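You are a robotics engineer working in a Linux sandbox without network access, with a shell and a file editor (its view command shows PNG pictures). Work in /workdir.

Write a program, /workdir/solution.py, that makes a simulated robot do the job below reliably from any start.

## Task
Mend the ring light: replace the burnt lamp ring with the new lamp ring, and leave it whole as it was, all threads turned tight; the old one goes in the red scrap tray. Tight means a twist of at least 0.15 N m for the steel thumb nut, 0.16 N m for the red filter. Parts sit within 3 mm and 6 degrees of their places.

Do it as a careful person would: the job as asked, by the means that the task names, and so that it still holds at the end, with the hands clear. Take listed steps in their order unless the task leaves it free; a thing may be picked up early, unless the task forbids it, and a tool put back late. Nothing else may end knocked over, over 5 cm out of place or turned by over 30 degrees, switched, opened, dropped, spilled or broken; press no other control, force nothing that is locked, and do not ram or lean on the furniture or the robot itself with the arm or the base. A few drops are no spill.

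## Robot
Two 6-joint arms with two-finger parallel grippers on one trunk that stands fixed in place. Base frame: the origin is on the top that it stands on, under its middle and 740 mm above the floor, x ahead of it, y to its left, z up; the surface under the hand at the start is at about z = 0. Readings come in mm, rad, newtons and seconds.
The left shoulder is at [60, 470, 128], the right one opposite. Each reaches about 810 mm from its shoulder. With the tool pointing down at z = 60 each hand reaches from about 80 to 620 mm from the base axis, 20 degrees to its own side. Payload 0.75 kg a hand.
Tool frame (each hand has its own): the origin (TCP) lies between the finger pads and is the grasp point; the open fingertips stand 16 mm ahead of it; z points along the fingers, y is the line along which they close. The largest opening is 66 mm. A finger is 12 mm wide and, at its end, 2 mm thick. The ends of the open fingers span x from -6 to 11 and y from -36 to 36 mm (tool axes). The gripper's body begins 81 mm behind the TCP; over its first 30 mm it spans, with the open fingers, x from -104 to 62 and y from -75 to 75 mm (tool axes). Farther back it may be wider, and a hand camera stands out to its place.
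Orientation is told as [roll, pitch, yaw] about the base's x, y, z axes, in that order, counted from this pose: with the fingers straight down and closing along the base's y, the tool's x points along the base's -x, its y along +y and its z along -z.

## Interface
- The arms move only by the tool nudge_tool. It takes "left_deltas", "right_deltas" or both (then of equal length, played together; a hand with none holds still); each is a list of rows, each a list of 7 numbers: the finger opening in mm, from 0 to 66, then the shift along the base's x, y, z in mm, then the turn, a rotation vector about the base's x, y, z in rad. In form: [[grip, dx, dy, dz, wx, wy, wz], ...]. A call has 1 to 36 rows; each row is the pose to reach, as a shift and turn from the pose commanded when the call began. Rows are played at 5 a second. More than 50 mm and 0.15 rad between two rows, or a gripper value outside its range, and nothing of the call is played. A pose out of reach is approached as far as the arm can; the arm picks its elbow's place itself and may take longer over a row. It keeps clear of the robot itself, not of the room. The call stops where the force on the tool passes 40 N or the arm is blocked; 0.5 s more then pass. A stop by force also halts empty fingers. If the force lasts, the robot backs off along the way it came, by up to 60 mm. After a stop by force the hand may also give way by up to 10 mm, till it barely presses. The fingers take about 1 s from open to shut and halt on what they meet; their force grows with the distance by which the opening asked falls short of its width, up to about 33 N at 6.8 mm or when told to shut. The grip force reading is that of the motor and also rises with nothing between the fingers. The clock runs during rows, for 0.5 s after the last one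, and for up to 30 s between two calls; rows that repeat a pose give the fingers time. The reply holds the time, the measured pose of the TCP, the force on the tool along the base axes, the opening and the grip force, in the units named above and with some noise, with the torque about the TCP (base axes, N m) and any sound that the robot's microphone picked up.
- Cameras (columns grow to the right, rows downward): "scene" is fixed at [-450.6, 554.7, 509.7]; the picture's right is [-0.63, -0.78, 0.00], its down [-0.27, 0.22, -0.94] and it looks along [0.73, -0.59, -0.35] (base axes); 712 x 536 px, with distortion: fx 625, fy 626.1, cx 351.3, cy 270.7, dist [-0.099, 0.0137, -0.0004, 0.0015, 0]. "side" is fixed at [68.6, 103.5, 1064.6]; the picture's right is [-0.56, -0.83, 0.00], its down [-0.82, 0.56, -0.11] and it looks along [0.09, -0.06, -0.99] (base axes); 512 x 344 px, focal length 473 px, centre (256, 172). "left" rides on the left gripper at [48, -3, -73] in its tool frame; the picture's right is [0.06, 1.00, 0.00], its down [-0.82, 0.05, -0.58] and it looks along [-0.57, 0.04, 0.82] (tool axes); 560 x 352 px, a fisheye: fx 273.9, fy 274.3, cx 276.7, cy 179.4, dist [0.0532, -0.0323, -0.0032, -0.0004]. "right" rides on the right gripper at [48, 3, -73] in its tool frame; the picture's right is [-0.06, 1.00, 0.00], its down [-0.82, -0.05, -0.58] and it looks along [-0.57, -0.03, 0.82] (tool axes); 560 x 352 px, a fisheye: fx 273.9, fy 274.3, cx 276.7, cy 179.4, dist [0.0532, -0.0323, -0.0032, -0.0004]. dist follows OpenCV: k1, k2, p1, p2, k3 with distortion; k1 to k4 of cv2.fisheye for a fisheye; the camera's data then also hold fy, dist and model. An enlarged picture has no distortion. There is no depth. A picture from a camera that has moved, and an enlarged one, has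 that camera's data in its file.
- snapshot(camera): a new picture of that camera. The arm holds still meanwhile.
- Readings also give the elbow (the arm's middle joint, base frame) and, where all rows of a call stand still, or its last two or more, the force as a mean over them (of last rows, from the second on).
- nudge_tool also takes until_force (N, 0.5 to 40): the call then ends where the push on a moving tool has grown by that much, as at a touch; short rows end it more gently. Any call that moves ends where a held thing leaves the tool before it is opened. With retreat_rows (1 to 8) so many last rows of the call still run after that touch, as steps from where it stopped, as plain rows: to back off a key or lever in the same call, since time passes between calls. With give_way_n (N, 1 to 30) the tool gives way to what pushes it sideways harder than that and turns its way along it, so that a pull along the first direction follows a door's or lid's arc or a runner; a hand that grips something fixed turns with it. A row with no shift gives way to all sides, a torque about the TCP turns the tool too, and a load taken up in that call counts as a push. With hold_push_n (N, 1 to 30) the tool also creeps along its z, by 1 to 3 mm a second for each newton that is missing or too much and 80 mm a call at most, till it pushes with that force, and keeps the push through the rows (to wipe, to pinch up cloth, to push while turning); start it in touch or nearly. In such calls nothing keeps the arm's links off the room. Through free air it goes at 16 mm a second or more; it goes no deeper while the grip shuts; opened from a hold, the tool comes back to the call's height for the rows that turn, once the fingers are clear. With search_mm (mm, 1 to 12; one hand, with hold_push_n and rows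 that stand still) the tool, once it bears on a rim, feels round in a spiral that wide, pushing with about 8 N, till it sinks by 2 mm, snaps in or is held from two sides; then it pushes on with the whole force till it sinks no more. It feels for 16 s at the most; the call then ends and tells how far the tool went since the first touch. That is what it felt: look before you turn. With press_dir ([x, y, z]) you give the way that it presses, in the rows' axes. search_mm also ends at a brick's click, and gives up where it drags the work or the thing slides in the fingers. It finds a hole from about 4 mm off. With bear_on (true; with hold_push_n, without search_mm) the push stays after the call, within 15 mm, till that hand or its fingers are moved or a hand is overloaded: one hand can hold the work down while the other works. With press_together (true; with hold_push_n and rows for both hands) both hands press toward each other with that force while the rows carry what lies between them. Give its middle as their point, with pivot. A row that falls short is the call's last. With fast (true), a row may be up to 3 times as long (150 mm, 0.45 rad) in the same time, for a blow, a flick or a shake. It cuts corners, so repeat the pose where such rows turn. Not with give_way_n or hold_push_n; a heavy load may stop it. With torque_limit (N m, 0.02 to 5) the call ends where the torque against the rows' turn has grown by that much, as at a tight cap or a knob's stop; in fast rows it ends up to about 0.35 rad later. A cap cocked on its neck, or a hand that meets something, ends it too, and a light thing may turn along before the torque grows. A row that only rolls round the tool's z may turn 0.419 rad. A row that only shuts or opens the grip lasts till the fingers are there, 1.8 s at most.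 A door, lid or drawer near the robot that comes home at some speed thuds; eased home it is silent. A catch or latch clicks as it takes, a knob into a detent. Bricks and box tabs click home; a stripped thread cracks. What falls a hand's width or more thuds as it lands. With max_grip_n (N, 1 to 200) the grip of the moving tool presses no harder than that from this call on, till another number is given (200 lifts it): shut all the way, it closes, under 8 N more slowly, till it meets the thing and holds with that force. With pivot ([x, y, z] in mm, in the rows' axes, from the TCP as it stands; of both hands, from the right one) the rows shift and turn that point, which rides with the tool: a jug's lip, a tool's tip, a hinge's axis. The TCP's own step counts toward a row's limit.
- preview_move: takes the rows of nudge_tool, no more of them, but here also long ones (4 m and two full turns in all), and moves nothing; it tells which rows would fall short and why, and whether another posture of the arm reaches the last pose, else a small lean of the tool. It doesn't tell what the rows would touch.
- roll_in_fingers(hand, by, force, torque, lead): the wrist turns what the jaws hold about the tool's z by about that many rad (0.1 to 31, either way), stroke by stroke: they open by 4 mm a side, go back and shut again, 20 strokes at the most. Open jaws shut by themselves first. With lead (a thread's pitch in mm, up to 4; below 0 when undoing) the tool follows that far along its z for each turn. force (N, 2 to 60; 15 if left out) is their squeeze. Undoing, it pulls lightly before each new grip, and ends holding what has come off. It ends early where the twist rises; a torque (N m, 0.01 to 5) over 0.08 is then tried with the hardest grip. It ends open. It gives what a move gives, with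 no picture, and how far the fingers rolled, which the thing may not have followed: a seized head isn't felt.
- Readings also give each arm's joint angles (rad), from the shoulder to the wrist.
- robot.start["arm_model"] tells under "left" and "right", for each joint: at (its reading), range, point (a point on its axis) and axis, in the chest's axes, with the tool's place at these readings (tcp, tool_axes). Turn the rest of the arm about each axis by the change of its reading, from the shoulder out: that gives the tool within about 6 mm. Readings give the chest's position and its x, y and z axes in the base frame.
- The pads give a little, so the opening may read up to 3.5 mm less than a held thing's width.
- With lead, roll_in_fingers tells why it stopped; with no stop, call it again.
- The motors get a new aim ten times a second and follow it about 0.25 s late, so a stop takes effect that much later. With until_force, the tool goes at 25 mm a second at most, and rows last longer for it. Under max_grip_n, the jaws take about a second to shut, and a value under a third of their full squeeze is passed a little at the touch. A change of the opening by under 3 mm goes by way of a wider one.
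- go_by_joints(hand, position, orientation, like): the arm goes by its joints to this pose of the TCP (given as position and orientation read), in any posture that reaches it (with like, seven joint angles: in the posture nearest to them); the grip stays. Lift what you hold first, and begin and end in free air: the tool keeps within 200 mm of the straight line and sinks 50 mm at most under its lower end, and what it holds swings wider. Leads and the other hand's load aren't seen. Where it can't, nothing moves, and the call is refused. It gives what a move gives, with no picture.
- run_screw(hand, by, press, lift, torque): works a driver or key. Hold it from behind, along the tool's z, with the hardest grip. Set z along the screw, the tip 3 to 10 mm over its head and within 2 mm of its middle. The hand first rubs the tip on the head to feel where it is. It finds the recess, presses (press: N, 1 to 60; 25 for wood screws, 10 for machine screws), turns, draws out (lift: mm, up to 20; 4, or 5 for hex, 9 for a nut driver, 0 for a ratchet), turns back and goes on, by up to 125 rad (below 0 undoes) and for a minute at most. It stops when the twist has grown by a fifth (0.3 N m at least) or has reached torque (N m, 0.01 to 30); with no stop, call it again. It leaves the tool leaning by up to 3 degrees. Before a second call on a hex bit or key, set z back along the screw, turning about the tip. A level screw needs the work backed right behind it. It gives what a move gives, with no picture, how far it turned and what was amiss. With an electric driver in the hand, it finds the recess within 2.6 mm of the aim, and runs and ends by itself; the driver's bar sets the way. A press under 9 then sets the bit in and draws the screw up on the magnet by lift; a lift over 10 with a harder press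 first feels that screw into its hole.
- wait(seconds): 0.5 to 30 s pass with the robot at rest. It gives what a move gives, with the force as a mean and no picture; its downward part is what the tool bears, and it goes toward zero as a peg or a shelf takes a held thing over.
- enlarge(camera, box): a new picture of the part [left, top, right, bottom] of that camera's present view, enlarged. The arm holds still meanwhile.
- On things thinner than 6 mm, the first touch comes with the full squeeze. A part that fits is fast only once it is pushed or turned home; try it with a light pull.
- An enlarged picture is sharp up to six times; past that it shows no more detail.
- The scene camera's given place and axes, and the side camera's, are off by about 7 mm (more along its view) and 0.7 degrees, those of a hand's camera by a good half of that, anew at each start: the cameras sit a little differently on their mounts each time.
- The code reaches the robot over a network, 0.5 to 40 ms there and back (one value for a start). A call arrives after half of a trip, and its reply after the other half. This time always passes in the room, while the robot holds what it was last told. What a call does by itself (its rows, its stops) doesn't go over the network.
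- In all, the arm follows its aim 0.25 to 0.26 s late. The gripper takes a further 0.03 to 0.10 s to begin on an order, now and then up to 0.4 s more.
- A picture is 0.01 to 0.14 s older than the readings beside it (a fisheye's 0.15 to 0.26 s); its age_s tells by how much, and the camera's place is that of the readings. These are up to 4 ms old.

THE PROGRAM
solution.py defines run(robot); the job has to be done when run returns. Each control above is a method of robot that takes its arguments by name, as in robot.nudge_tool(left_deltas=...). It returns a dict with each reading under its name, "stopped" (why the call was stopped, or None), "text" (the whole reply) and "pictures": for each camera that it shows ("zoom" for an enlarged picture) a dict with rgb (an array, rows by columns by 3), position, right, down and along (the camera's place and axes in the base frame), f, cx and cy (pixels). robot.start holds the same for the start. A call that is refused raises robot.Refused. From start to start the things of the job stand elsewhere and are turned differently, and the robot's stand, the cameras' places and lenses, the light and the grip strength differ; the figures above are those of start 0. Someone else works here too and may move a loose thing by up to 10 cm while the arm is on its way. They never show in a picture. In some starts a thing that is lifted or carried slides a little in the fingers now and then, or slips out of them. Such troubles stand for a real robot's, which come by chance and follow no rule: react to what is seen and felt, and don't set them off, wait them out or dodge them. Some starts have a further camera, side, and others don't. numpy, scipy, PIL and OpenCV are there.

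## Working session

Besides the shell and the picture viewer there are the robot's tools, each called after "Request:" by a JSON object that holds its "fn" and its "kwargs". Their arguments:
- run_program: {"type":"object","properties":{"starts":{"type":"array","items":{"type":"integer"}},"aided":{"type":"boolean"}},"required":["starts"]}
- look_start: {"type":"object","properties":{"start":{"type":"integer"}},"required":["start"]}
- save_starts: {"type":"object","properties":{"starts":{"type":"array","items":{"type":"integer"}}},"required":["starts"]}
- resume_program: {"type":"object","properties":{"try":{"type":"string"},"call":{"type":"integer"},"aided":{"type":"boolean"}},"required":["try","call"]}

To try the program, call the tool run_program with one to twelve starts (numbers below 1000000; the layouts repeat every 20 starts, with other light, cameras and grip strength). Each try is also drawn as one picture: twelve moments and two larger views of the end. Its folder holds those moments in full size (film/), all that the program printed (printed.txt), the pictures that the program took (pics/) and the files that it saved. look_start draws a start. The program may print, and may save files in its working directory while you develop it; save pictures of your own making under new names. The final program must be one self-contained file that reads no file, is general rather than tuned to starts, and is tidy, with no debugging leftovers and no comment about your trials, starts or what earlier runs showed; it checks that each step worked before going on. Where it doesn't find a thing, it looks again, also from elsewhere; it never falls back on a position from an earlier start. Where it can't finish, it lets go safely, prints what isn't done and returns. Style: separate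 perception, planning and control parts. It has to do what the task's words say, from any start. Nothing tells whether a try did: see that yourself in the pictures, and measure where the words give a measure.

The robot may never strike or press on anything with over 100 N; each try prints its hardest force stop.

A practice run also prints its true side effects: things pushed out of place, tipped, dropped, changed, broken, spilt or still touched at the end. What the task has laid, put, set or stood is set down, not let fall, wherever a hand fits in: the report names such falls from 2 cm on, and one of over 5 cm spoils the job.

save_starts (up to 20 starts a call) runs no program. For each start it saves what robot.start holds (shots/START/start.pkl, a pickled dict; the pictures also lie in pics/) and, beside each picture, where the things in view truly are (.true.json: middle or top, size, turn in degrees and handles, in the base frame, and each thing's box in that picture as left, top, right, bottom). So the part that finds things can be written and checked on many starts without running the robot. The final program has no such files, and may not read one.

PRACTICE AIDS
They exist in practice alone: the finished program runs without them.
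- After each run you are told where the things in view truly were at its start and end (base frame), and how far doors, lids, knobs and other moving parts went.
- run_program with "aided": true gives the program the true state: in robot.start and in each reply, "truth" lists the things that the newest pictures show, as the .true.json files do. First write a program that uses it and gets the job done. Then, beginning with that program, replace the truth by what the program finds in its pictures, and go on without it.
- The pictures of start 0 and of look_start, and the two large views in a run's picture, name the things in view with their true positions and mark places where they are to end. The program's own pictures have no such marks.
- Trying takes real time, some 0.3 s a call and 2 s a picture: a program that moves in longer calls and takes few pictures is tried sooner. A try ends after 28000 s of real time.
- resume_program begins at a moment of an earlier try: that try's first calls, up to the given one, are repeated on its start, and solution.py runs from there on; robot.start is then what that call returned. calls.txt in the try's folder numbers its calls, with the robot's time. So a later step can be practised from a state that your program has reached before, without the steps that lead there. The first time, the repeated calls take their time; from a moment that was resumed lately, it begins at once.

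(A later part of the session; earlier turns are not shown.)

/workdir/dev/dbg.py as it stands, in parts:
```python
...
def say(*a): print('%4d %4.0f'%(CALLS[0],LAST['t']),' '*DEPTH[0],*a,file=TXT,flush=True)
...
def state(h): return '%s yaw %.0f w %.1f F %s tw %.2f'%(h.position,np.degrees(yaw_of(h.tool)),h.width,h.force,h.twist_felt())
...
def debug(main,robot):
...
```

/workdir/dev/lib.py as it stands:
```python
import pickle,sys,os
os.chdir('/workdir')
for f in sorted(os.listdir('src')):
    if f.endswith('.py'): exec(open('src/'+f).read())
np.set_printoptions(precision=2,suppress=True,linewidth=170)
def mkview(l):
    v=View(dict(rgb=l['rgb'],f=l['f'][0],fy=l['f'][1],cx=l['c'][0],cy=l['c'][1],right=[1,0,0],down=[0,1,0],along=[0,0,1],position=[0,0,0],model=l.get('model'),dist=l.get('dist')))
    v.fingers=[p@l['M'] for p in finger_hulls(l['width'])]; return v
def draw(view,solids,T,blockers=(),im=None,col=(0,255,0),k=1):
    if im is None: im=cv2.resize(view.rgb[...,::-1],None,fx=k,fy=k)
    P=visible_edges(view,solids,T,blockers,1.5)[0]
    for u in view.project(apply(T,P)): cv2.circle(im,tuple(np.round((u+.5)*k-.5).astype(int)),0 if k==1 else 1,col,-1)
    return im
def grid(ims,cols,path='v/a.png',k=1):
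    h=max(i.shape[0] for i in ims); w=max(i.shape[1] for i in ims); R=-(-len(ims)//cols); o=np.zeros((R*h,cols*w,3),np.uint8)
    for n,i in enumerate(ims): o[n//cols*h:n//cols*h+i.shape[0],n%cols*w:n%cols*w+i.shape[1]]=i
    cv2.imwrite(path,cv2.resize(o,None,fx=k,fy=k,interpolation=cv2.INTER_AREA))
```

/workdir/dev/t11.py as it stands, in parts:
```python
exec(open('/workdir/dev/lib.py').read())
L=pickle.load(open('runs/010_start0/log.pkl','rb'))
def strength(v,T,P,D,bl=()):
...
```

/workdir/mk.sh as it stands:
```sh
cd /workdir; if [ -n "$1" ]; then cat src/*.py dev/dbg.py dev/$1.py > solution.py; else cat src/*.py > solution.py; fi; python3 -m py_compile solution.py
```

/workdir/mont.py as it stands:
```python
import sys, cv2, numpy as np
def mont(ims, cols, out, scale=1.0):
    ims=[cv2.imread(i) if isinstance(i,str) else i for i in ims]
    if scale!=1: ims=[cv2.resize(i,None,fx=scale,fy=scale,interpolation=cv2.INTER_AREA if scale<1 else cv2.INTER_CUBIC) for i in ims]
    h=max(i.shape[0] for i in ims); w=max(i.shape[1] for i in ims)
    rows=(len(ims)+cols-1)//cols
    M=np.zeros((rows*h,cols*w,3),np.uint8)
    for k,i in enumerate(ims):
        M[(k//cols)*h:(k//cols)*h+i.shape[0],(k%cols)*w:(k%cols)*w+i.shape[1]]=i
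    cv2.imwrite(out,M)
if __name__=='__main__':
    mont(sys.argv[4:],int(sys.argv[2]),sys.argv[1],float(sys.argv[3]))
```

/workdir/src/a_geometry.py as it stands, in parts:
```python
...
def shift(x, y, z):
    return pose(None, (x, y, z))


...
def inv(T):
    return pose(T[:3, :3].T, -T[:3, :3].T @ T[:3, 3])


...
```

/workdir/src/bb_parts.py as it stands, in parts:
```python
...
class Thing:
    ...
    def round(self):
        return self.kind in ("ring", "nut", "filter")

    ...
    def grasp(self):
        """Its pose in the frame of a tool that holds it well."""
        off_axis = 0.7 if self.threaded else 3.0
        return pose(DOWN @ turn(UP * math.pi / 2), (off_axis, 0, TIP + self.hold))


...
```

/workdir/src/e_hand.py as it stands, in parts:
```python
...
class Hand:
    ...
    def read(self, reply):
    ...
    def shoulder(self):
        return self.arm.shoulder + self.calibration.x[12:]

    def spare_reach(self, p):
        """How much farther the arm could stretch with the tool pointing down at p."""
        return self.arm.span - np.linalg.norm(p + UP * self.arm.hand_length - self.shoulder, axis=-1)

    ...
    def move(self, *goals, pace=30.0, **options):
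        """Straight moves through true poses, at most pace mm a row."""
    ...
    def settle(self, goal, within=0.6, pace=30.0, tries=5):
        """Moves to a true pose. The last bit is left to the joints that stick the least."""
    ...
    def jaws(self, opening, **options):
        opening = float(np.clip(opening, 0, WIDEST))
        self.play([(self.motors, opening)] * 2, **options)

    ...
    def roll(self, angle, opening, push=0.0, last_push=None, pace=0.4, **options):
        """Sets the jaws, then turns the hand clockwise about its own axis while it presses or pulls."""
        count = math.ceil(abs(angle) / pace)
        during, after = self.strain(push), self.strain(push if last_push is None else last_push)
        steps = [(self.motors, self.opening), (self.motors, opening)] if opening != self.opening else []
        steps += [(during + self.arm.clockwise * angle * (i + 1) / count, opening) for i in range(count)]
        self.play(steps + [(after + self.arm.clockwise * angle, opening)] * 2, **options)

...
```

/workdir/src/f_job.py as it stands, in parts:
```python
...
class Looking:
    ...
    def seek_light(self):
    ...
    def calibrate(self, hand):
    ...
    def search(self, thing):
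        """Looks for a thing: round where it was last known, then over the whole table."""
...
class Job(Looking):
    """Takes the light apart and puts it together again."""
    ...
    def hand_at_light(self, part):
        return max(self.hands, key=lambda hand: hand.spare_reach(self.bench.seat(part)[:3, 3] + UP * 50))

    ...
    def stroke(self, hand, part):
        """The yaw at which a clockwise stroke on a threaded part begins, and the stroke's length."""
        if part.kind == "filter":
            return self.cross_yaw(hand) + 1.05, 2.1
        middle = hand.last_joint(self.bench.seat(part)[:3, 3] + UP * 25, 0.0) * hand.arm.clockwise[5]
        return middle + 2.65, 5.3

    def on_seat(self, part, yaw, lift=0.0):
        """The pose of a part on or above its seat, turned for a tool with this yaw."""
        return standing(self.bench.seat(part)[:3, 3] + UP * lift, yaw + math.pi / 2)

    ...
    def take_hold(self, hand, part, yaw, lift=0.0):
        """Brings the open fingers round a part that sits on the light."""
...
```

```bash
cd /workdir && awk '$1>=380' runs/012_start0/log.txt | cut -c1-170 | grep -v "settle 0.8 True" | head -120; ls runs/012_start0/pics | sed -n '1,3p;100,103p'; grep -n "265" runs/012_start0/calls.txt | head -3
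```

```text
 381  698     settle 0.6 True [-0.3 -0.2  0.4]
 382  700     push [-0.5  0.1 -1.5] [278.  139.3 145.9] yaw 93 w 22.4 F [ 0.9 -0.7  1.2] tw 0.01
 383  700     grip [ 3.1  0.   0.  -0.   0.4 -0. ] w 22.4 at [278.2 138.8 122. ] [([260.0, 123.0, 131.0], 172.0, 0), ([303.0, 236.0, 8.0], 46.0, 0)]
 383  700     sight 0.80 [ 0.1  0.2  0.   0.4  0.3 -0.5]
 384  712    roll 5.30 [277.  138.8 144.4] yaw 149 w 22.4 F [-1.1  1.5  8.5] tw 0.04 [([260.0, 123.0, 130.0], -134.0, 0)]
 387  725    roll 5.30 [277.4 138.7 143.1] yaw 149 w 22.5 F [ 0.1 -1.5  7.2] tw 0.09 [([260.0, 123.0, 129.0], -75.0, 0)]
 390  738    roll 5.30 [277.1 138.9 143.1] yaw 149 w 22.2 F [-1.6 -0.1  5. ] tw 0.03 [([260.0, 123.0, 128.0], -14.0, 0)]
 392  746    STOPPED stopped in row 9 (left hand): the torque grew by the amount asked; the commanded pose is now the measured one
 392  746    roll 5.30 [277.9 138.5 142.5] yaw 34 w 22.3 F [ 0.   1.5 -0.8] tw -0.06 [([260.0, 123.0, 128.0], -72.0, 0)]
 396  752    settle 1.0 False [-1.   0.8 -2.9]
 396  752    > tighten left left thumb nut
 398  754     roll 0.07 [277.9 138.7 142.4] yaw 89 w 22.3 F [-1.2 -0.1 -0.2] tw 0.04 [([260.0, 123.0, 128.0], -75.0, 0)]
 399  755     roll 0.07 [277.8 138.7 142.4] yaw 85 w 22.3 F [-0.5  0.4  0. ] tw 0.01 [([260.0, 123.0, 128.0], -78.0, 0)]
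 400  756     roll 0.07 [277.8 138.7 142.4] yaw 82 w 22.3 F [-2.7  2.9 -0.8] tw 0.02 [([260.0, 123.0, 128.0], -82.0, 0)]
 401  757     roll 0.07 [277.8 138.7 142.4] yaw 78 w 22.3 F [ 0.6  0.  -0.3] tw 0.03 [([260.0, 123.0, 128.0], -86.0, 0)]
 402  758     roll 0.07 [277.8 138.7 142.3] yaw 74 w 22.3 F [ 0.7 -1.5  0.3] tw 0.02 [([260.0, 123.0, 128.0], -89.0, 0)]
 403  759     roll 0.07 [277.6 138.6 142.3] yaw 70 w 22.3 F [ 1.4 -1.   2.1] tw 0.04 [([260.0, 123.0, 128.0], -93.0, 0)]
 404  760     roll 0.07 [277.3 138.3 142.3] yaw 67 w 22.3 F [ 1.1 -1.   1.3] tw 0.02 [([260.0, 123.0, 128.0], -97.0, 0)]
 405  762     roll 0.07 [277.3 138.3 142.1] yaw 63 w 22.3 F [ 0.2 -1.4  1.3] tw 0.05 [([260.0, 123.0, 128.0], -100.0, 0)]
 406  763     roll 0.07 [277.5 138.4 142.1] yaw 59 w 22.3 F [ 0.4 -1.5  0.8] tw 0.02 [([260.0, 123.0, 128.0], -104.0, 0)]
 407  764     roll 0.07 [277.5 138.4 141.9] yaw 55 w 22.3 F [ 1.3 -3.1  2.8] tw 0.03 [([260.0, 123.0, 128.0], -108.0, 0)]
 408  765     roll 0.07 [277.5 138.4 141.9] yaw 52 w 22.3 F [ 0.5 -1.4  0.7] tw 0.03 [([260.0, 123.0, 128.0], -112.0, 0)]
 409  766     roll 0.07 [277.5 138.4 141.9] yaw 48 w 22.3 F [ 0.8 -2.6  0.8] tw 0.04 [([260.0, 123.0, 128.0], -115.0, 0)]
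 411  771    STOPPED stopped in row 8 (left hand): the torque grew by the amount asked; the commanded pose is now the measured one
 411  771    roll 5.30 [278.2 138.4 141.3] yaw 2 w 22.2 F [-1.3  1.4 -0.4] tw -0.02 [([260.0, 123.0, 128.0], -161.0, 0)]
 413  775    > tighten left left thumb nut
 415  777     roll 0.07 [277.4 139.6 140.2] yaw 89 w 22.3 F [-1.   3.7 -0.4] tw 0.06 [([260.0, 123.0, 128.0], -164.0, 0)]
 416  778     roll 0.07 [277.4 139.6 140.2] yaw 85 w 22.3 F [-2.   2.9  1.2] tw 0.05 [([260.0, 123.0, 128.0], -168.0, 0)]
 417  779     roll 0.07 [277.5 139.6 140.2] yaw 81 w 22.3 F [-0.9  2.7 -0.7] tw 0.03 [([260.0, 123.0, 128.0], -172.0, 0)]
 418  780     roll 0.07 [277.6 139.4 140.2] yaw 78 w 22.3 F [-1.2  2.2 -0.1] tw 0.03 [([260.0, 123.0, 128.0], -175.0, 0)]
 419  781     roll 0.07 [277.6 139.4 140.2] yaw 74 w 22.3 F [-2.3  2.5 -0.5] tw 0.06 [([260.0, 123.0, 128.0], -179.0, 0)]
 420  782     roll 0.07 [277.8 139.2 140.1] yaw 70 w 22.3 F [-2.4  2.6 -0.4] tw 0.05 [([260.0, 123.0, 128.0], 177.0, 0)]
 421  784     roll 0.07 [277.8 139.2 140.1] yaw 67 w 22.3 F [-1.6  3.1  0.2] tw 0.08 [([260.0, 123.0, 128.0], 174.0, 0)]
 422  785     roll 0.07 [278.  139.3 140.1] yaw 63 w 22.3 F [-1.   2.7  0.2] tw 0.01 [([260.0, 123.0, 128.0], 170.0, 0)]
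 423  786     roll 0.07 [278.  139.3 140.1] yaw 59 w 22.3 F [-0.3  0.5  0.7] tw 0.07 [([260.0, 123.0, 128.0], 166.0, 0)]
 424  787     roll 0.07 [278.  139.2 140.1] yaw 55 w 22.3 F [ 0.2 -0.5 -0.1] tw 0.03 [([260.0, 123.0, 128.0], 162.0, 0)]
 425  788     roll 0.07 [278.2 139.  140.1] yaw 51 w 22.3 F [-1.1  0.7  0.3] tw 0.03 [([260.0, 123.0, 128.0], 158.0, 0)]
 426  789     roll 0.07 [278.2 138.9 140. ] yaw 47 w 22.3 F [ 1.  -2.  -0.3] tw -0.01 [([260.0, 123.0, 128.0], 154.0, 0)]
 428  799    TEXT left hand out of reach, approached as far as the arm can: row 29 (row 29: joint 6 at its end (1 is at the shoulder); short by 2.0 mm and 0.192 rad)
 428  799    roll 5.30 [276.9 138.8 139.1] yaw 125 w 22.4 F [-0.9  2.2  8.9] tw 0.01 [([260.0, 123.0, 127.0], -127.0, 0)]
 430  804    TEXT left hand out of reach, approached as far as the arm can: row 1 (row 1: joint 6 at its end (1 is at the shoulder); short by 2.0 mm and 0.122 rad)
 431  805    TEXT left hand out of reach, approached as far as the arm can: row 1 (row 1: joint 6 at its end (1 is at the shoulder); short by 1.0 mm and 0.087 rad)
 432  806    TEXT left hand out of reach, approached as far as the arm can: row 1 (row 1: joint 6 at its end (1 is at the shoulder); short by 1.0 mm and 0.087 rad)
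 432  806    settle 1.0 False [-0.  -1.1  1.9]
 433  807    TEXT left hand out of reach, approached as far as the arm can: row 1 (row 1: joint 6 at its end (1 is at the shoulder); short by 1.0 mm and 0.122 rad)
 433  807    roll 5.30 [277.9 140.1 140.9] yaw 116 w 30.2 F [-2.7  3.3 -1.7] tw 0.00 [([260.0, 123.0, 127.0], -110.0, 0)]
 437  821    settle 1.0 False [-5.3  2.6 -9.3]
 438  831    TEXT left hand out of reach, approached as far as the arm can: row 29 (row 29: joint 6 at its end (1 is at the shoulder); short by 2.0 mm and 0.14 rad)
 439  832    roll 5.30 [279.5 135.6 151.4] yaw 126 w 0.0 F [ 0.2 -2.  11.3] tw 0.02 [([260.0, 123.0, 127.0], 158.0, 0)]
 440  837    TEXT left hand out of reach, approached as far as the arm can: row 20 (row 20: joint 6 at its end (1 is at the shoulder); short by 2.0 mm and 0.157 rad)
 441  838    TEXT left hand out of reach, approached as far as the arm can: row 1 (row 1: joint 6 at its end (1 is at the shoulder); short by 3.0 mm and 0.14 rad)
 442  839    TEXT left hand out of reach, approached as far as the arm can: row 1 (row 1: joint 6 at its end (1 is at the shoulder); short by 3.0 mm and 0.087 rad)
 443  840    TEXT left hand out of reach, approached as far as the arm can: row 1 (row 1: joint 6 at its end (1 is at the shoulder); short by 3.0 mm and 0.087 rad)
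 443  840    settle 1.0 False [ -2.4   2.4 -11.6]
 444  840    TEXT left hand out of reach, approached as far as the arm can: row 1 (row 1: joint 6 at its end (1 is at the shoulder); short by 4.0 mm and 0.122 rad)
 444  840    roll 5.30 [280.1 136.5 153.7] yaw 115 w 31.1 F [-1.4  1.9 -0.4] tw 0.00 [([260.0, 123.0, 127.0], -150.0, 0)]
 448  855    settle 1.0 False [ 0.4  3.2 -4.6]
 449  863    TEXT left hand out of reach, approached as far as the arm can: row 29 (row 29: joint 6 at its end (1 is at the shoulder); short by 1.0 mm and 0.157 rad)
 450  864    roll 5.30 [278.  137.8 145.8] yaw 127 w 22.0 F [0.9 2.9 7.7] tw 0.05 [([260.0, 123.0, 126.0], -66.0, 0)]
 451  869    TEXT left hand out of reach, approached as far as the arm can: row 20 (row 20: joint 6 at its end (1 is at the shoulder); short by 1.0 mm and 0.175 rad)
 452  870    TEXT left hand out of reach, approached as far as the arm can: row 1 (row 1: joint 6 at its end (1 is at the shoulder); short by 2.0 mm and 0.14 rad)
 453  870    TEXT left hand out of reach, approached as far as the arm can: row 1 (row 1: joint 6 at its end (1 is at the shoulder); short by 3.0 mm and 0.087 rad)
 454  871    TEXT left hand out of reach, approached as far as the arm can: row 1 (row 1: joint 6 at its end (1 is at the shoulder); short by 3.0 mm and 0.087 rad)
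 454  871    settle 1.0 False [ -1.    1.7 -10. ]
 455  872    TEXT left hand out of reach, approached as far as the arm can: row 1 (row 1: joint 6 at its end (1 is at the shoulder); short by 3.0 mm and 0.122 rad)
 455  872    roll 5.30 [280.2 137.7 151.3] yaw 116 w 30.7 F [-1.9  3.9 -2. ] tw -0.02 [([260.0, 123.0, 126.0], -15.0, 0)]
 459  887    settle 1.0 False [-1.9  0.2 -2.9]
 460  895    TEXT left hand out of reach, approached as far as the arm can: row 29 (row 29: joint 6 at its end (1 is at the shoulder); short by 2.0 mm and 0.14 rad)
 461  896    roll 5.30 [277.7 137.6 144.9] yaw 126 w 22.5 F [ 1.6 -2.5 10.1] tw 0.09 [([260.0, 123.0, 126.0], 126.0, 0)]
 462  901    TEXT left hand out of reach, approached as far as the arm can: row 20 (row 20: joint 6 at its end (1 is at the shoulder); short by 1.0 mm and 0.175 rad)
 463  902    TEXT left hand out of reach, approached as far as the arm can: row 1 (row 1: joint 6 at its end (1 is at the shoulder); short by 2.0 mm and 0.14 rad)
 464  902    TEXT left hand out of reach, approached as far as the arm can: row 1 (row 1: joint 6 at its end (1 is at the shoulder); short by 4.0 mm and 0.14 rad)
 465  903    TEXT left hand out of reach, approached as far as the arm can: row 1 (row 1: joint 6 at its end (1 is at the shoulder); short by 4.0 mm and 0.14 rad)
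 465  903    settle 1.0 False [-0.8 -0.3 -9. ]
 466  904    TEXT left hand out of reach, approached as far as the arm can: row 1 (row 1: joint 6 at its end (1 is at the shoulder); short by 3.0 mm and 0.122 rad)
 466  904    roll 5.30 [279.  139.3 149.8] yaw 115 w 30.6 F [-3.2  6.  -2. ] tw -0.05 [([260.0, 123.0, 126.0], 175.0, 0)]
 467  905    STOPPED stopped in row 5 (left hand): the held thing left the tool; the commanded pose is now the measured one
 467  905    ! roll stopped in row 5 (left hand): the held thing left the tool; the commanded pose is now the measured one
 467  905  part.threaded else self.slide_home)(hand, part)
    ~~~~~~~~~~~~~~~~~~~~~~~~~~~~~~~~~~~~~~~~~~~~~~~~~~~~~^^^^^^^^^^^^
  File "solution.py", line 1533, in g
    try: r=f(self,*a,**k)
           ~^^^^^^^^^^^^^
  File "solution.py", line 1458, in screw_on
    hand.roll((start - hand.motors) @ hand.arm.clockwise, part.width + 8)
    ~~~~~~~~~^^^^^^^^^^^^^^^^^^^^^^^^^^^^^^^^^^^^^^^^^^^^^^^^^^^^^^^^^^^^
  File "solution.py", line 1533, in g
    try: r=f(self,*a,**k)
           ~^^^^^^^^^^^^^
  File "solution.py", line 1087, in roll
    self.play(steps + [(after + self.arm.clockwise * angle, opening)] * 2, **options)
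    ~~~~~~~~~^^^^^^^^^^^^^^^^^^^^^^^^^^^^^^^^^^^^^^^^^^^^^^^^^^^^^^^^^^^^^^^^^^^^^^^^
  File "solution.py", line 1006, in play
    raise Trouble(self.stopped)
<run_path>.Trouble: stopped in row 5 (left hand): the held thing left the tool; the commanded pose is now the measured one
 467  905  cpu 68.301739577
000_left.json
000_left.png
000_right.json
261_zoom.png
264_zoom.json
264_zoom.png
269_zoom.json
265:265 538.9 s enlarge
```

```bash
cd /workdir && cat dev/t12.py | head -30; python3 dev/t12.py | head -24; tail -22 runs/012_start1/log.txt | head -12 | cut -c1-170
```

```text
exec(open('/workdir/dev/lib.py').read())
import json,glob
def things(s):
    d={}
    for f in glob.glob(f'shots/{s}/pics/*.true.json'):
        j=json.load(open(f)); j=j if isinstance(j,list) else j.get('things',j)
        for t in j: d.setdefault(t['name'],t)
    return d
if __name__=='__main__':
  for s in range(20):
    S=pickle.load(open(f'shots/{s}/start.pkl','rb')); K=[Kinematics(S,x) for x in('left','right')]; d=things(s)
    c=np.array(d['red filter']['centre'][:2]); g=np.array(d['lamp ring']['centre'][:2]); t=np.array(d['scrap tray']['centre'][:2]); lf=d['ring light leaflet']
    sp=lambda p,z:'/'.join('%4.0f'%k.spare_reach([*p,z]) for k in K)
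    print(s,'light',c,sp(c,162),'nutL',sp(c+[0,43],162),'nutR',sp(c-[0,43],162),'ring',g,sp(g,70),'tray',t,int(d['scrap tray']['yaw']),sp(t,70),'leaf',lf['centre'][:2],int(lf['yaw']),K[0].shoulder.round())
    try: main(Spy(robot))
         ~~~~^^^^^^^^^^^^
  File "solution.py", line 1500, in run
    Job(robot).mend()
    ~~~~~~~~~~~~~~~^^
  File "solution.py", line 1492, in mend
    self.scrap(burnt)
    ~~~~~~~~~~^^^^^^^
  File "solution.py", line 1533, in g
    try: r=f(self,*a,**k)
           ~^^^^^^^^^^^^^
  File "solution.py", line 1356, in scrapTraceback (most recent call last):
  File "/workdir/dev/t12.py", line 14, in <module>
    print(s,'light',c,sp(c,162),'nutL',sp(c+[0,43],162),'nutR',sp(c-[0,43],162),'ring',g,sp(g,70),'tray',t,int(d['scrap tray']['yaw']),sp(t,70),'leaf',lf['centre'][:2],int(lf['yaw']),K[0].shoulder.round())
                      ~~^^^^^^^
  File "/workdir/dev/t12.py", line 13, in <lambda>
    sp=lambda p,z:'/'.join('%4.0f'%k.spare_reach([*p,z]) for k in K)
                  ~~~~~~~~^^^^^^^^^^^^^^^^^^^^^^^^^^^^^^^^^^^^^^^^^^
  File "/workdir/dev/t12.py", line 13, in <genexpr>
    sp=lambda p,z:'/'.join('%4.0f'%k.spare_reach([*p,z]) for k in K)
                                   ^^^^^^^^^^^^^
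AttributeError: 'Kinematics' object has no attribute 'spare_reach'
```

```bash
cd /workdir && python3 mont.py v/a.png 3 0.8 runs/012_start0/pics/261_zoom.png runs/012_start0/pics/264_zoom.png runs/012_start0/pics/269_zoom.png runs/012_start0/map.png runs/012_start1/map.png runs/012_start3/map.png; ls runs/012_start0/pics | grep png | awk -F_ '$1>255 && $1<290' | tr '\n' ' '
```

```text
261_zoom.png 264_zoom.png 269_zoom.png 272_zoom.png 280_zoom.png 282_zoom.png 286_zoom.png 289_right.png 
```

```bash
cd /workdir && python3 - <<'E'
s=open('dev/t12.py').read()
s=s.replace("k.spare_reach([*p,z])","(k.span-np.linalg.norm(np.r_[p,z+k.hand_length]-k.shoulder))")
s=s.replace(",'leaf',lf['centre'][:2],int(lf['yaw']),K[0].shoulder.round()","").replace("'nutL',sp(c+[0,43],162),'nutR',sp(c-[0,43],162),","")
open('dev/t12.py','w').write(s)
E
python3 dev/t12.py; grep -c enlarge runs/012_start0/calls.txt; grep -c snapshot runs/012_start0/calls.txt; ls runs/012_start0/pics | grep -c png; grep -E "enlarge|snapshot" runs/012_start0/calls.txt | awk '$1>235 && $1<275' | tr '\n' ';'; ls runs/012_start0/pics | grep png | tail -5
```

```text
0 light [260.  80.]  109/ -24 ring [128. 112.]  215/   3 tray [ 230. -220.] -90 -119/ 272
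1 light [260.  30.]   69/  19 ring [ 226. -146.]  -48/ 215 tray [ 230. -270.] -90 -167/ 308
2 light [310.  30.]   48/  -0 ring [162.  93.]  190/  16 tray [ 339. -130.] 67  -71/ 144
3 light [310.  30.]   48/  -0 ring [ 153. -113.]   -1/ 211 tray [ 280. -270.] -90 -179/ 276
4 light [260.  80.]  109/ -24 ring [337. 149.]  159/ -87 tray [ 230. -220.] -90 -119/ 272
5 light [260.  80.]  109/ -24 ring [292. -44.]   25/ 100 tray [ 230. -220.] -90 -119/ 272
6 light [260.  80.]  109/ -24 ring [177.  14.]  114/  88 tray [ 230. -220.] -90 -119/ 272
7 light [360.  30.]   24/ -22 ring [ 323. -118.]  -54/ 144 tray [259.   2.] -87   78/  75
8 light [360. -20.]  -15/  17 ring [ 279. -201.] -114/ 231 tray [ 330. -320.] -90 -241/ 266
9 light [360.  80.]   61/ -63 ring [214.  16.]  106/  77 tray [403. -71.] 27  -50/  61
10 light [210.  80.]  127/ -10 ring [ 81. -75.]   43/ 186 tray [246. -56.] -66   30/ 130
11 light [360.  80.]   61/ -63 ring [ 200. -213.] -106/ 281 tray [247.  74.] 7  146/  13
12 light [260.  80.]  109/ -24 ring [297. -68.]    1/ 118 tray [ 230. -220.] -90 -119/ 272
13 light [260. -20.]   27/  61 ring [ 359. -178.] -122/ 165 tray [ 216. -227.] -99 -122/ 284
14 light [310.  80.]   87/ -42 ring [ 89. -94.]   24/ 203 tray [362. -64.] 21  -24/  80
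15 light [210.  30.]   85/  34 ring [ 74. 140.]  246/ -20 tray [ 180. -270.] -90 -157/ 333
16 light [260.  30.]   69/  19 ring [ 212. -101.]   -2/ 182 tray [ 230. -270.] -90 -167/ 308
17 light [260.  80.]  109/ -24 ring [ 142. -128.]  -14/ 227 tray [275. -80.] -85   -1/ 139
80
11
95
240 494.7 s enlarge;242 496.2 s enlarge;246 501.1 s enlarge;248 506.0 s snapshot;250 512.9 s snapshot;251 516.0 s enlarge;259 532.4 s enlarge;261 533.9 s enlarge;265 538.9 s enlarge;268 543.1 s enlarge;270 544.5 s enlarge;272 546.6 s enlarge;416_zoom.png
421_zoom.png
424_zoom.png
426_zoom.png
430_zoom.pngTraceback (most recent call last):
  File "/workdir/dev/t12.py", line 12, in <module>
    c=np.array(d['red filter']['centre'][:2]); g=np.array(d['lamp ring']['centre'][:2]); t=np.array(d['scrap tray']['centre'][:2]); lf=d['ring light leaflet']
                                                                                                    ~^^^^^^^^^^^^^^
KeyError: 'scrap tray'
```

View /workdir/v/a.png

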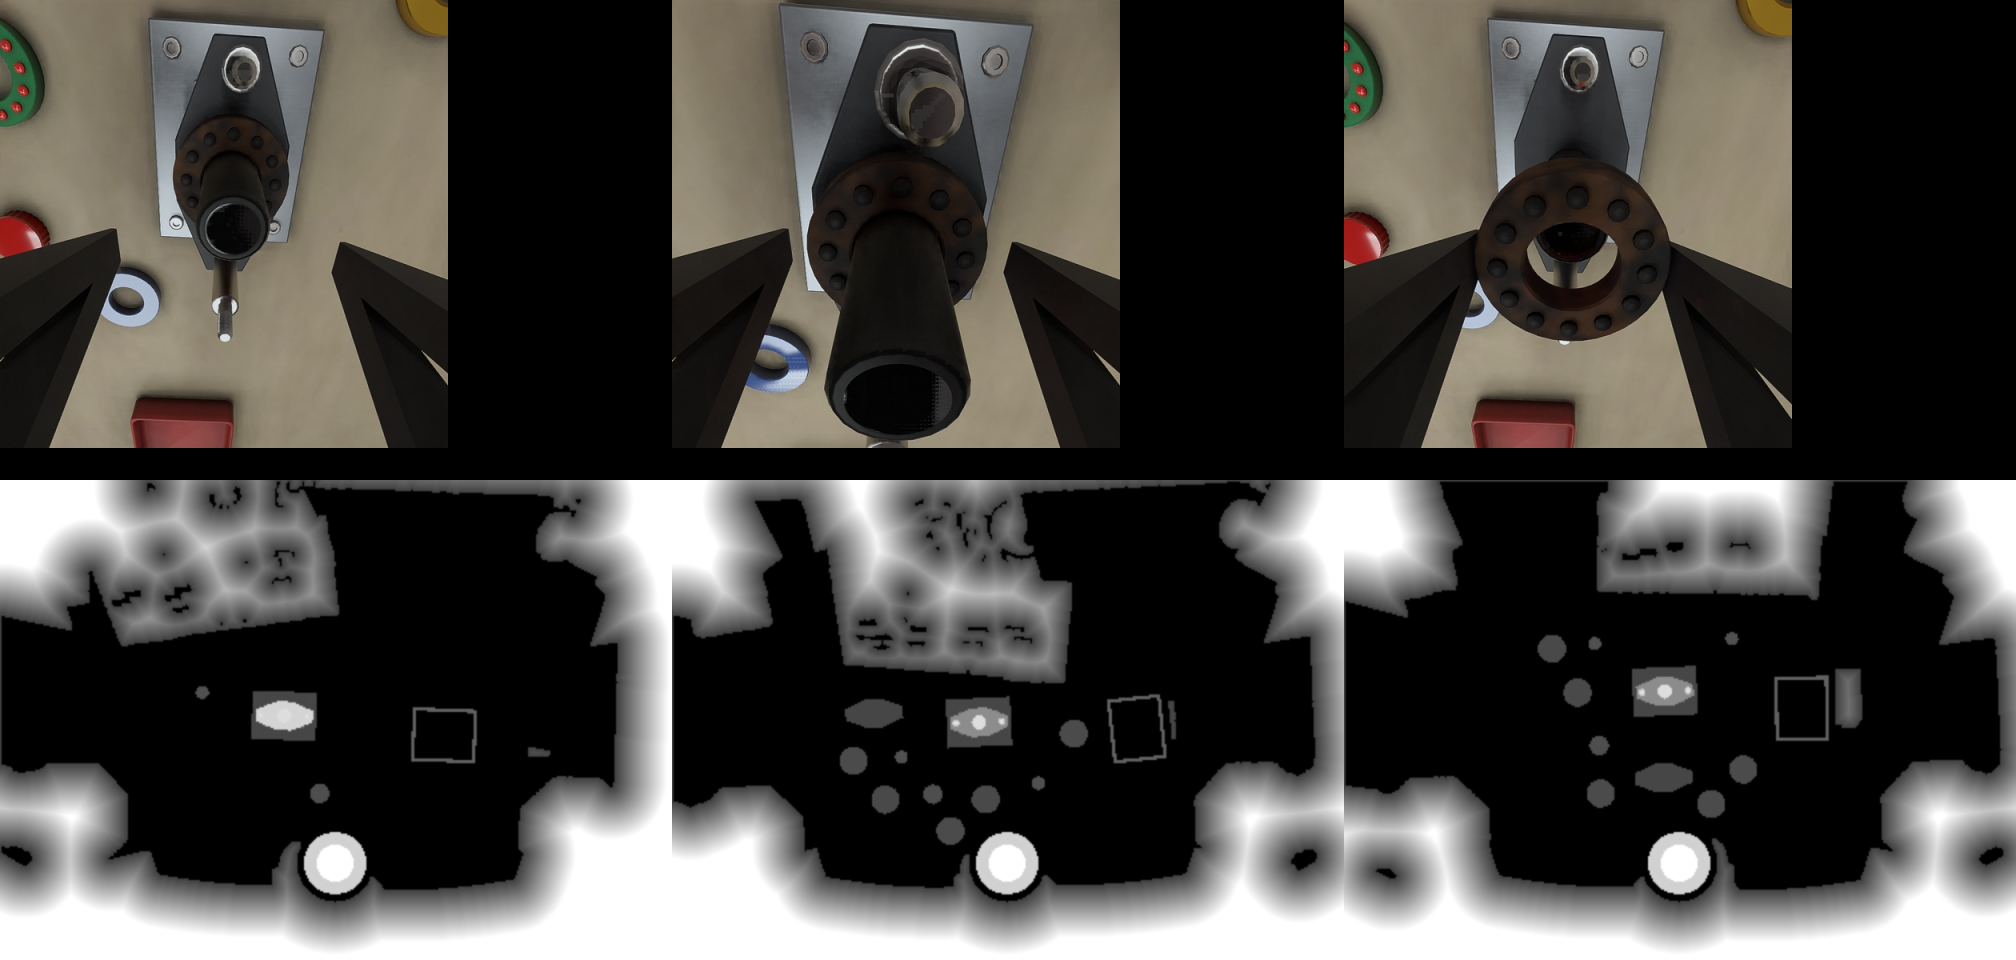

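```bash
cd /workdir && cat > dev/pics.py <<'E'
import pickle,sys,os,glob,cv2,numpy as np
def load(run):
    run=glob.glob('/workdir/runs/%s*'%run)[0] if not os.path.isdir(run) else run
    L=pickle.load(open(run+'/log.pkl','rb')); F=sorted((f for f in glob.glob(run+'/pics/*.png') if not os.path.basename(f).startswith('000')),key=lambda f:int(os.path.basename(f).split('_')[0]))
    for l,f in zip(L,F[len(F)-len(L):] if len(F)>=len(L) else F): l['file']=f
    return L
def rgb(l): return cv2.imread(l['file'])[...,::-1]
if __name__=='__main__':
    L=load(sys.argv[1]); ns=[int(a) for a in sys.argv[3:]]; k=float(sys.argv[2])
    ims=[]
    for l in L:
        if l['n'] in ns:
            im=cv2.resize(cv2.imread(l['file']),None,fx=k,fy=k,interpolation=cv2.INTER_AREA); cv2.putText(im,str(l['n']),(3,14),0,.5,(0,255,255),1); ims.append(im)
    cols=min(len(ims),max(1,int(1400/ims[0].shape[1]))); h=max(i.shape[0] for i in ims); w=max(i.shape[1] for i in ims); R=-(-len(ims)//cols); o=np.zeros((R*h,cols*w,3),np.uint8)
    for n,i in enumerate(ims): o[n//cols*h:n//cols*h+i.shape[0],n%cols*w:n%cols*w+i.shape[1]]=i
    cv2.imwrite('/workdir/v/a.png',o)
E
python3 dev/pics.py 012_start0 0.6 261 265 272 285
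```

```text
(no output)
```

View /workdir/v/a.png

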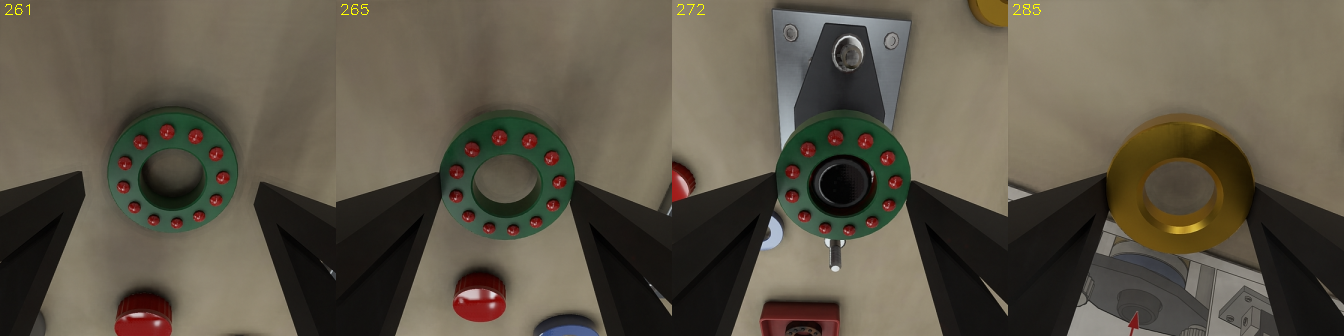

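```bash
cd /workdir && cat > dev/e5.py <<'E'
def main(robot):
    j=Job(robot); b=j.bench; j.seek_light()
    for part in (b.parts[5],b.parts[7]):
        h=j.hand_at_light(part)
        if not h.calibration.fingers: j.calibrate(h)
        first,sweep=j.stroke(h,part)
        j.take_hold(h,part,first)
        for F in (8,14,200):
            say('force',F); h.jaws(0,max_grip_n=F); h.jaws(0); say('gf',LAST[h.side+'_grip_force'],state(h))
            for k in range(7 if F<100 else 14): h.roll(0.07,0)
            h.jaws(part.width+8); h.settle(j.on_seat(part,first)@inv(part.grasp()),1.0)
        h.move(shift(0,0,30)@h.tool)
def run(robot): debug(main,robot)
E
sh mk.sh e5
```

```text
(no output)
```

Request:
{"fn": "run_program", "kwargs": {"starts": [0,2], "aided": true}}

```text
start 0: the program ran to its end; ended at 154 s after 120 calls; force stops 0; side effects: none; picture: runs/013_start0/film.png
truly, at the start (base frame, mm): lamp ring middle [128.0, 112.0, 7.0], turned 10.0 degrees; reflector ring middle [260.0, 80.0, 82.0], turned -90.0 degrees; diffuser ring middle [260.0, 80.0, 93.0], turned -90.0 degrees; polariser ring middle [260.0, 80.0, 103.0], turned -90.0 degrees; lamp clamp middle [260.0, 80.0, 113.0], turned -90.0 degrees; steel thumb nut middle [260.0, 123.0, 125.0], turned -90.0 degrees; steel thumb nut middle [260.0, 37.0, 125.0], turned -90.0 degrees; red filter middle [260.0, 80.0, 124.0], turned -90.0 degrees; burnt lamp ring middle [260.0, 80.0, 69.0], turned -90.0 degrees; red scrap tray top [230.0, -220.0, 4.0], turned -90.0 degrees; ring light leaflet middle [505.0, 198.0, 133.0], turned -80.0 degrees; scrap tray middle [230.0, -220.0, 14.0], turned -90.0 degrees
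truly, at the end (base frame, mm): lamp ring middle [128.0, 112.0, 7.0], turned 10.0 degrees; reflector ring middle [260.0, 80.0, 82.0], turned -90.0 degrees; diffuser ring middle [260.0, 80.0, 93.0], turned -90.0 degrees; polariser ring middle [260.0, 80.0, 103.0], turned -90.0 degrees; lamp clamp middle [260.0, 80.0, 113.0], turned -90.0 degrees; steel thumb nut middle [260.0, 123.0, 125.0], turned -106.0 degrees; steel thumb nut middle [260.0, 37.0, 125.0], turned -90.0 degrees; red filter middle [260.0, 80.0, 124.0], turned -101.0 degrees; burnt lamp ring middle [260.0, 80.0, 69.0], turned -90.0 degrees; red scrap tray top [230.0, -220.0, 4.0], turned -90.0 degrees; ring light leaflet middle [505.0, 198.0, 133.0], turned -80.0 degrees; scrap tray middle [230.0, -220.0, 14.0], turned -90.0 degrees; pen pot middle [600.0, -420.0, 49.0], turned -90.0 degrees

start 2: the program ran to its end; ended at 154 s after 120 calls; force stops 0; side effects: none; picture: runs/013_start2/film.png
truly, at the start (base frame, mm): lamp ring middle [162.0, 93.0, 7.0], turned 175.0 degrees; reflector ring middle [310.0, 30.0, 82.0], turned -90.0 degrees; diffuser ring middle [310.0, 30.0, 93.0], turned -90.0 degrees; polariser ring middle [310.0, 30.0, 103.0], turned -90.0 degrees; lamp clamp middle [310.0, 30.0, 113.0], turned -90.0 degrees; steel thumb nut middle [310.0, 73.0, 125.0], turned -90.0 degrees; steel thumb nut middle [310.0, -13.0, 125.0], turned -90.0 degrees; red filter middle [310.0, 30.0, 124.0], turned -90.0 degrees; burnt lamp ring middle [310.0, 30.0, 69.0], turned -90.0 degrees; red scrap tray top [339.0, -130.0, 4.0], turned 67.0 degrees; scrap tray middle [339.0, -130.0, 14.0], turned 67.0 degrees; ring light leaflet middle [601.0, 69.0, 133.0],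 turned -95.0 degrees
truly, at the end (base frame, mm): lamp ring middle [162.0, 93.0, 7.0], turned 175.0 degrees; reflector ring middle [310.0, 30.0, 82.0], turned -90.0 degrees; diffuser ring middle [310.0, 30.0, 93.0], turned -90.0 degrees; polariser ring middle [310.0, 30.0, 103.0], turned -90.0 degrees; lamp clamp middle [310.0, 30.0, 113.0], turned -90.0 degrees; steel thumb nut middle [310.0, 73.0, 125.0], turned -106.0 degrees; steel thumb nut middle [310.0, -13.0, 125.0], turned -90.0 degrees; red filter middle [310.0, 30.0, 124.0], turned -99.0 degrees; burnt lamp ring middle [310.0, 30.0, 69.0], turned -90.0 degrees; red scrap tray top [339.0, -130.0, 4.0], turned 67.0 degrees; scrap tray middle [339.0, -130.0, 14.0], turned 67.0 degrees; ring light leaflet middle [601.0, 69.0, 133.0], turned -95.0 degrees; pen pot middle [650.0, -470.0, 49.0], turned -90.0 degrees
```

```bash
cd /workdir && cat > dev/rolls.py <<'E'
import sys,re
row=[]
for l in open(sys.argv[1]):
    m=re.search(r'roll 0.\d+ .*yaw (-?\d+) w (\S+) .* tw (\S+) (.*)',l)
    if m:
        row.append('%s:%s'%(m[1],m[3])); last=m[4]
    else:
        if row: print('   ',' '.join(row),'|',re.findall(r'\], (-?\d+)\.0',last)); row=[]
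        if re.search('gf|TEXT|STOP|take_hold',l): print(l.rstrip()[:150])
E
python3 dev/rolls.py runs/013_start0/log.txt; python3 dev/rolls.py runs/013_start2/log.txt
```

```text
  13   26  > take_hold left left thumb nut 1.62
  25   42  gf 8.2 [277.6 140.3 138.8] yaw 93 w 23.6 F [-1.3 -0.4 -0.4] tw 0.03
    89:0.06 86:0.04 82:0.03 79:0.01 75:0.02 72:0.10 68:0.07 | ['-91', '-90', '-90']
  36   55  gf 11.9 [277.9 139.5 140.8] yaw 93 w 23.3 F [-0.2  1.7 -1.2] tw 0.04
    89:0.10 86:0.09 83:0.05 79:0.07 75:0.01 72:0.05 69:0.13 | ['-93', '-90', '-90']
  48   69  gf 32.7 [277.3 140.2 139.6] yaw 93 w 22.8 F [0.5 0.7 0.5] tw -0.03
    90:0.14 88:0.22 85:0.21 83:0.26 81:0.27 79:0.32 76:0.22 74:0.21 72:0.18 69:0.20 66:0.16 63:0.06 59:0.06 57:0.21 | ['-106', '-90', '-90']
  69   93  > take_hold left red filter -0.55
  79  108  gf 8.7 [277.   95.7 137. ] yaw -31 w 34.6 F [ 0.4 -1.3 -0.2] tw 0.05
    -34:0.12 -38:0.08 -41:0.08 -45:0.10 -48:0.11 -51:0.13 -54:0.14 | ['-106', '-90', '-90']
  90  120  gf 12.8 [276.2  95.6 137. ] yaw -31 w 34.6 F [-0.6  3.2 -0.5] tw -0.05
    -34:0.17 -37:0.14 -40:0.12 -44:0.10 -47:0.16 -49:0.18 -52:0.24 | ['-106', '-90', '-93']
 103  134  gf 33.1 [277.3  94.9 138. ] yaw -31 w 34.0 F [-0.8  1.7 -0.8] tw 0.03
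    -33:0.29 -35:0.31 -37:0.37 -38:0.36 -40:0.37 -42:0.30 -44:0.32 -46:0.23 -49:0.22 -52:0.12 -55:0.22 -56:0.35 -58:0.41 -59:0.44 | ['-106', '-90', '-101']
  13   25  > take_hold left left thumb nut 1.62
  23   39  gf 5.1 [319.4  72.3 141. ] yaw 93 w 23.7 F [ 1.1 -2.2  1.1] tw -0.00
    90:0.07 86:0.05 82:0.00 79:0.03 76:0.12 73:0.11 70:0.10 | ['-92', '-90', '-90']
  37   56  gf 13.1 [319.6  73.2 140.8] yaw 93 w 23.2 F [ 0.6 -2.1 -0.3] tw -0.02
    90:0.08 87:0.03 83:0.07 80:0.02 77:0.09 74:0.13 71:0.14 | ['-95', '-90', '-90']
  50   71  gf 33.7 [319.4  72.1 141.2] yaw 93 w 22.8 F [ 0.5 -1.3 -0.3] tw 0.01
    90:0.21 88:0.18 86:0.27 84:0.24 82:0.20 79:0.16 77:0.14 74:0.13 71:0.04 68:0.13 66:0.18 64:0.23 62:0.26 60:0.31 | ['-106', '-90', '-90']
  68   92  > take_hold left red filter -0.45
  79  106  gf 9.1 [323.4  28.6 136.4] yaw -26 w 34.6 F [ 2.4 -2.6  0.6] tw 0.04
    -29:0.11 -32:0.11 -36:0.11 -39:0.08 -42:0.13 -45:0.14 -48:0.14 | ['-106', '-90', '-90']
  91  120  gf 11.5 [322.5  28.4 139.9] yaw -26 w 34.3 F [ 0.4  1.2 -0.2] tw 0.02
    -29:0.08 -33:0.08 -36:0.06 -39:0.15 -42:0.17 -44:0.23 -46:0.24 | ['-106', '-90', '-93']
 103  135  gf 32.7 [322.5  28.2 136.8] yaw -26 w 33.9 F [ 3.4 -5.   0.8] tw 0.02
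    -28:0.25 -29:0.33 -31:0.38 -32:0.35 -34:0.30 -35:0.30 -36:0.31 -38:0.30 -40:0.28 -43:0.24 -45:0.14 -47:0.17 -49:0.31 -50:0.34 | ['-106', '-90', '-99']
```

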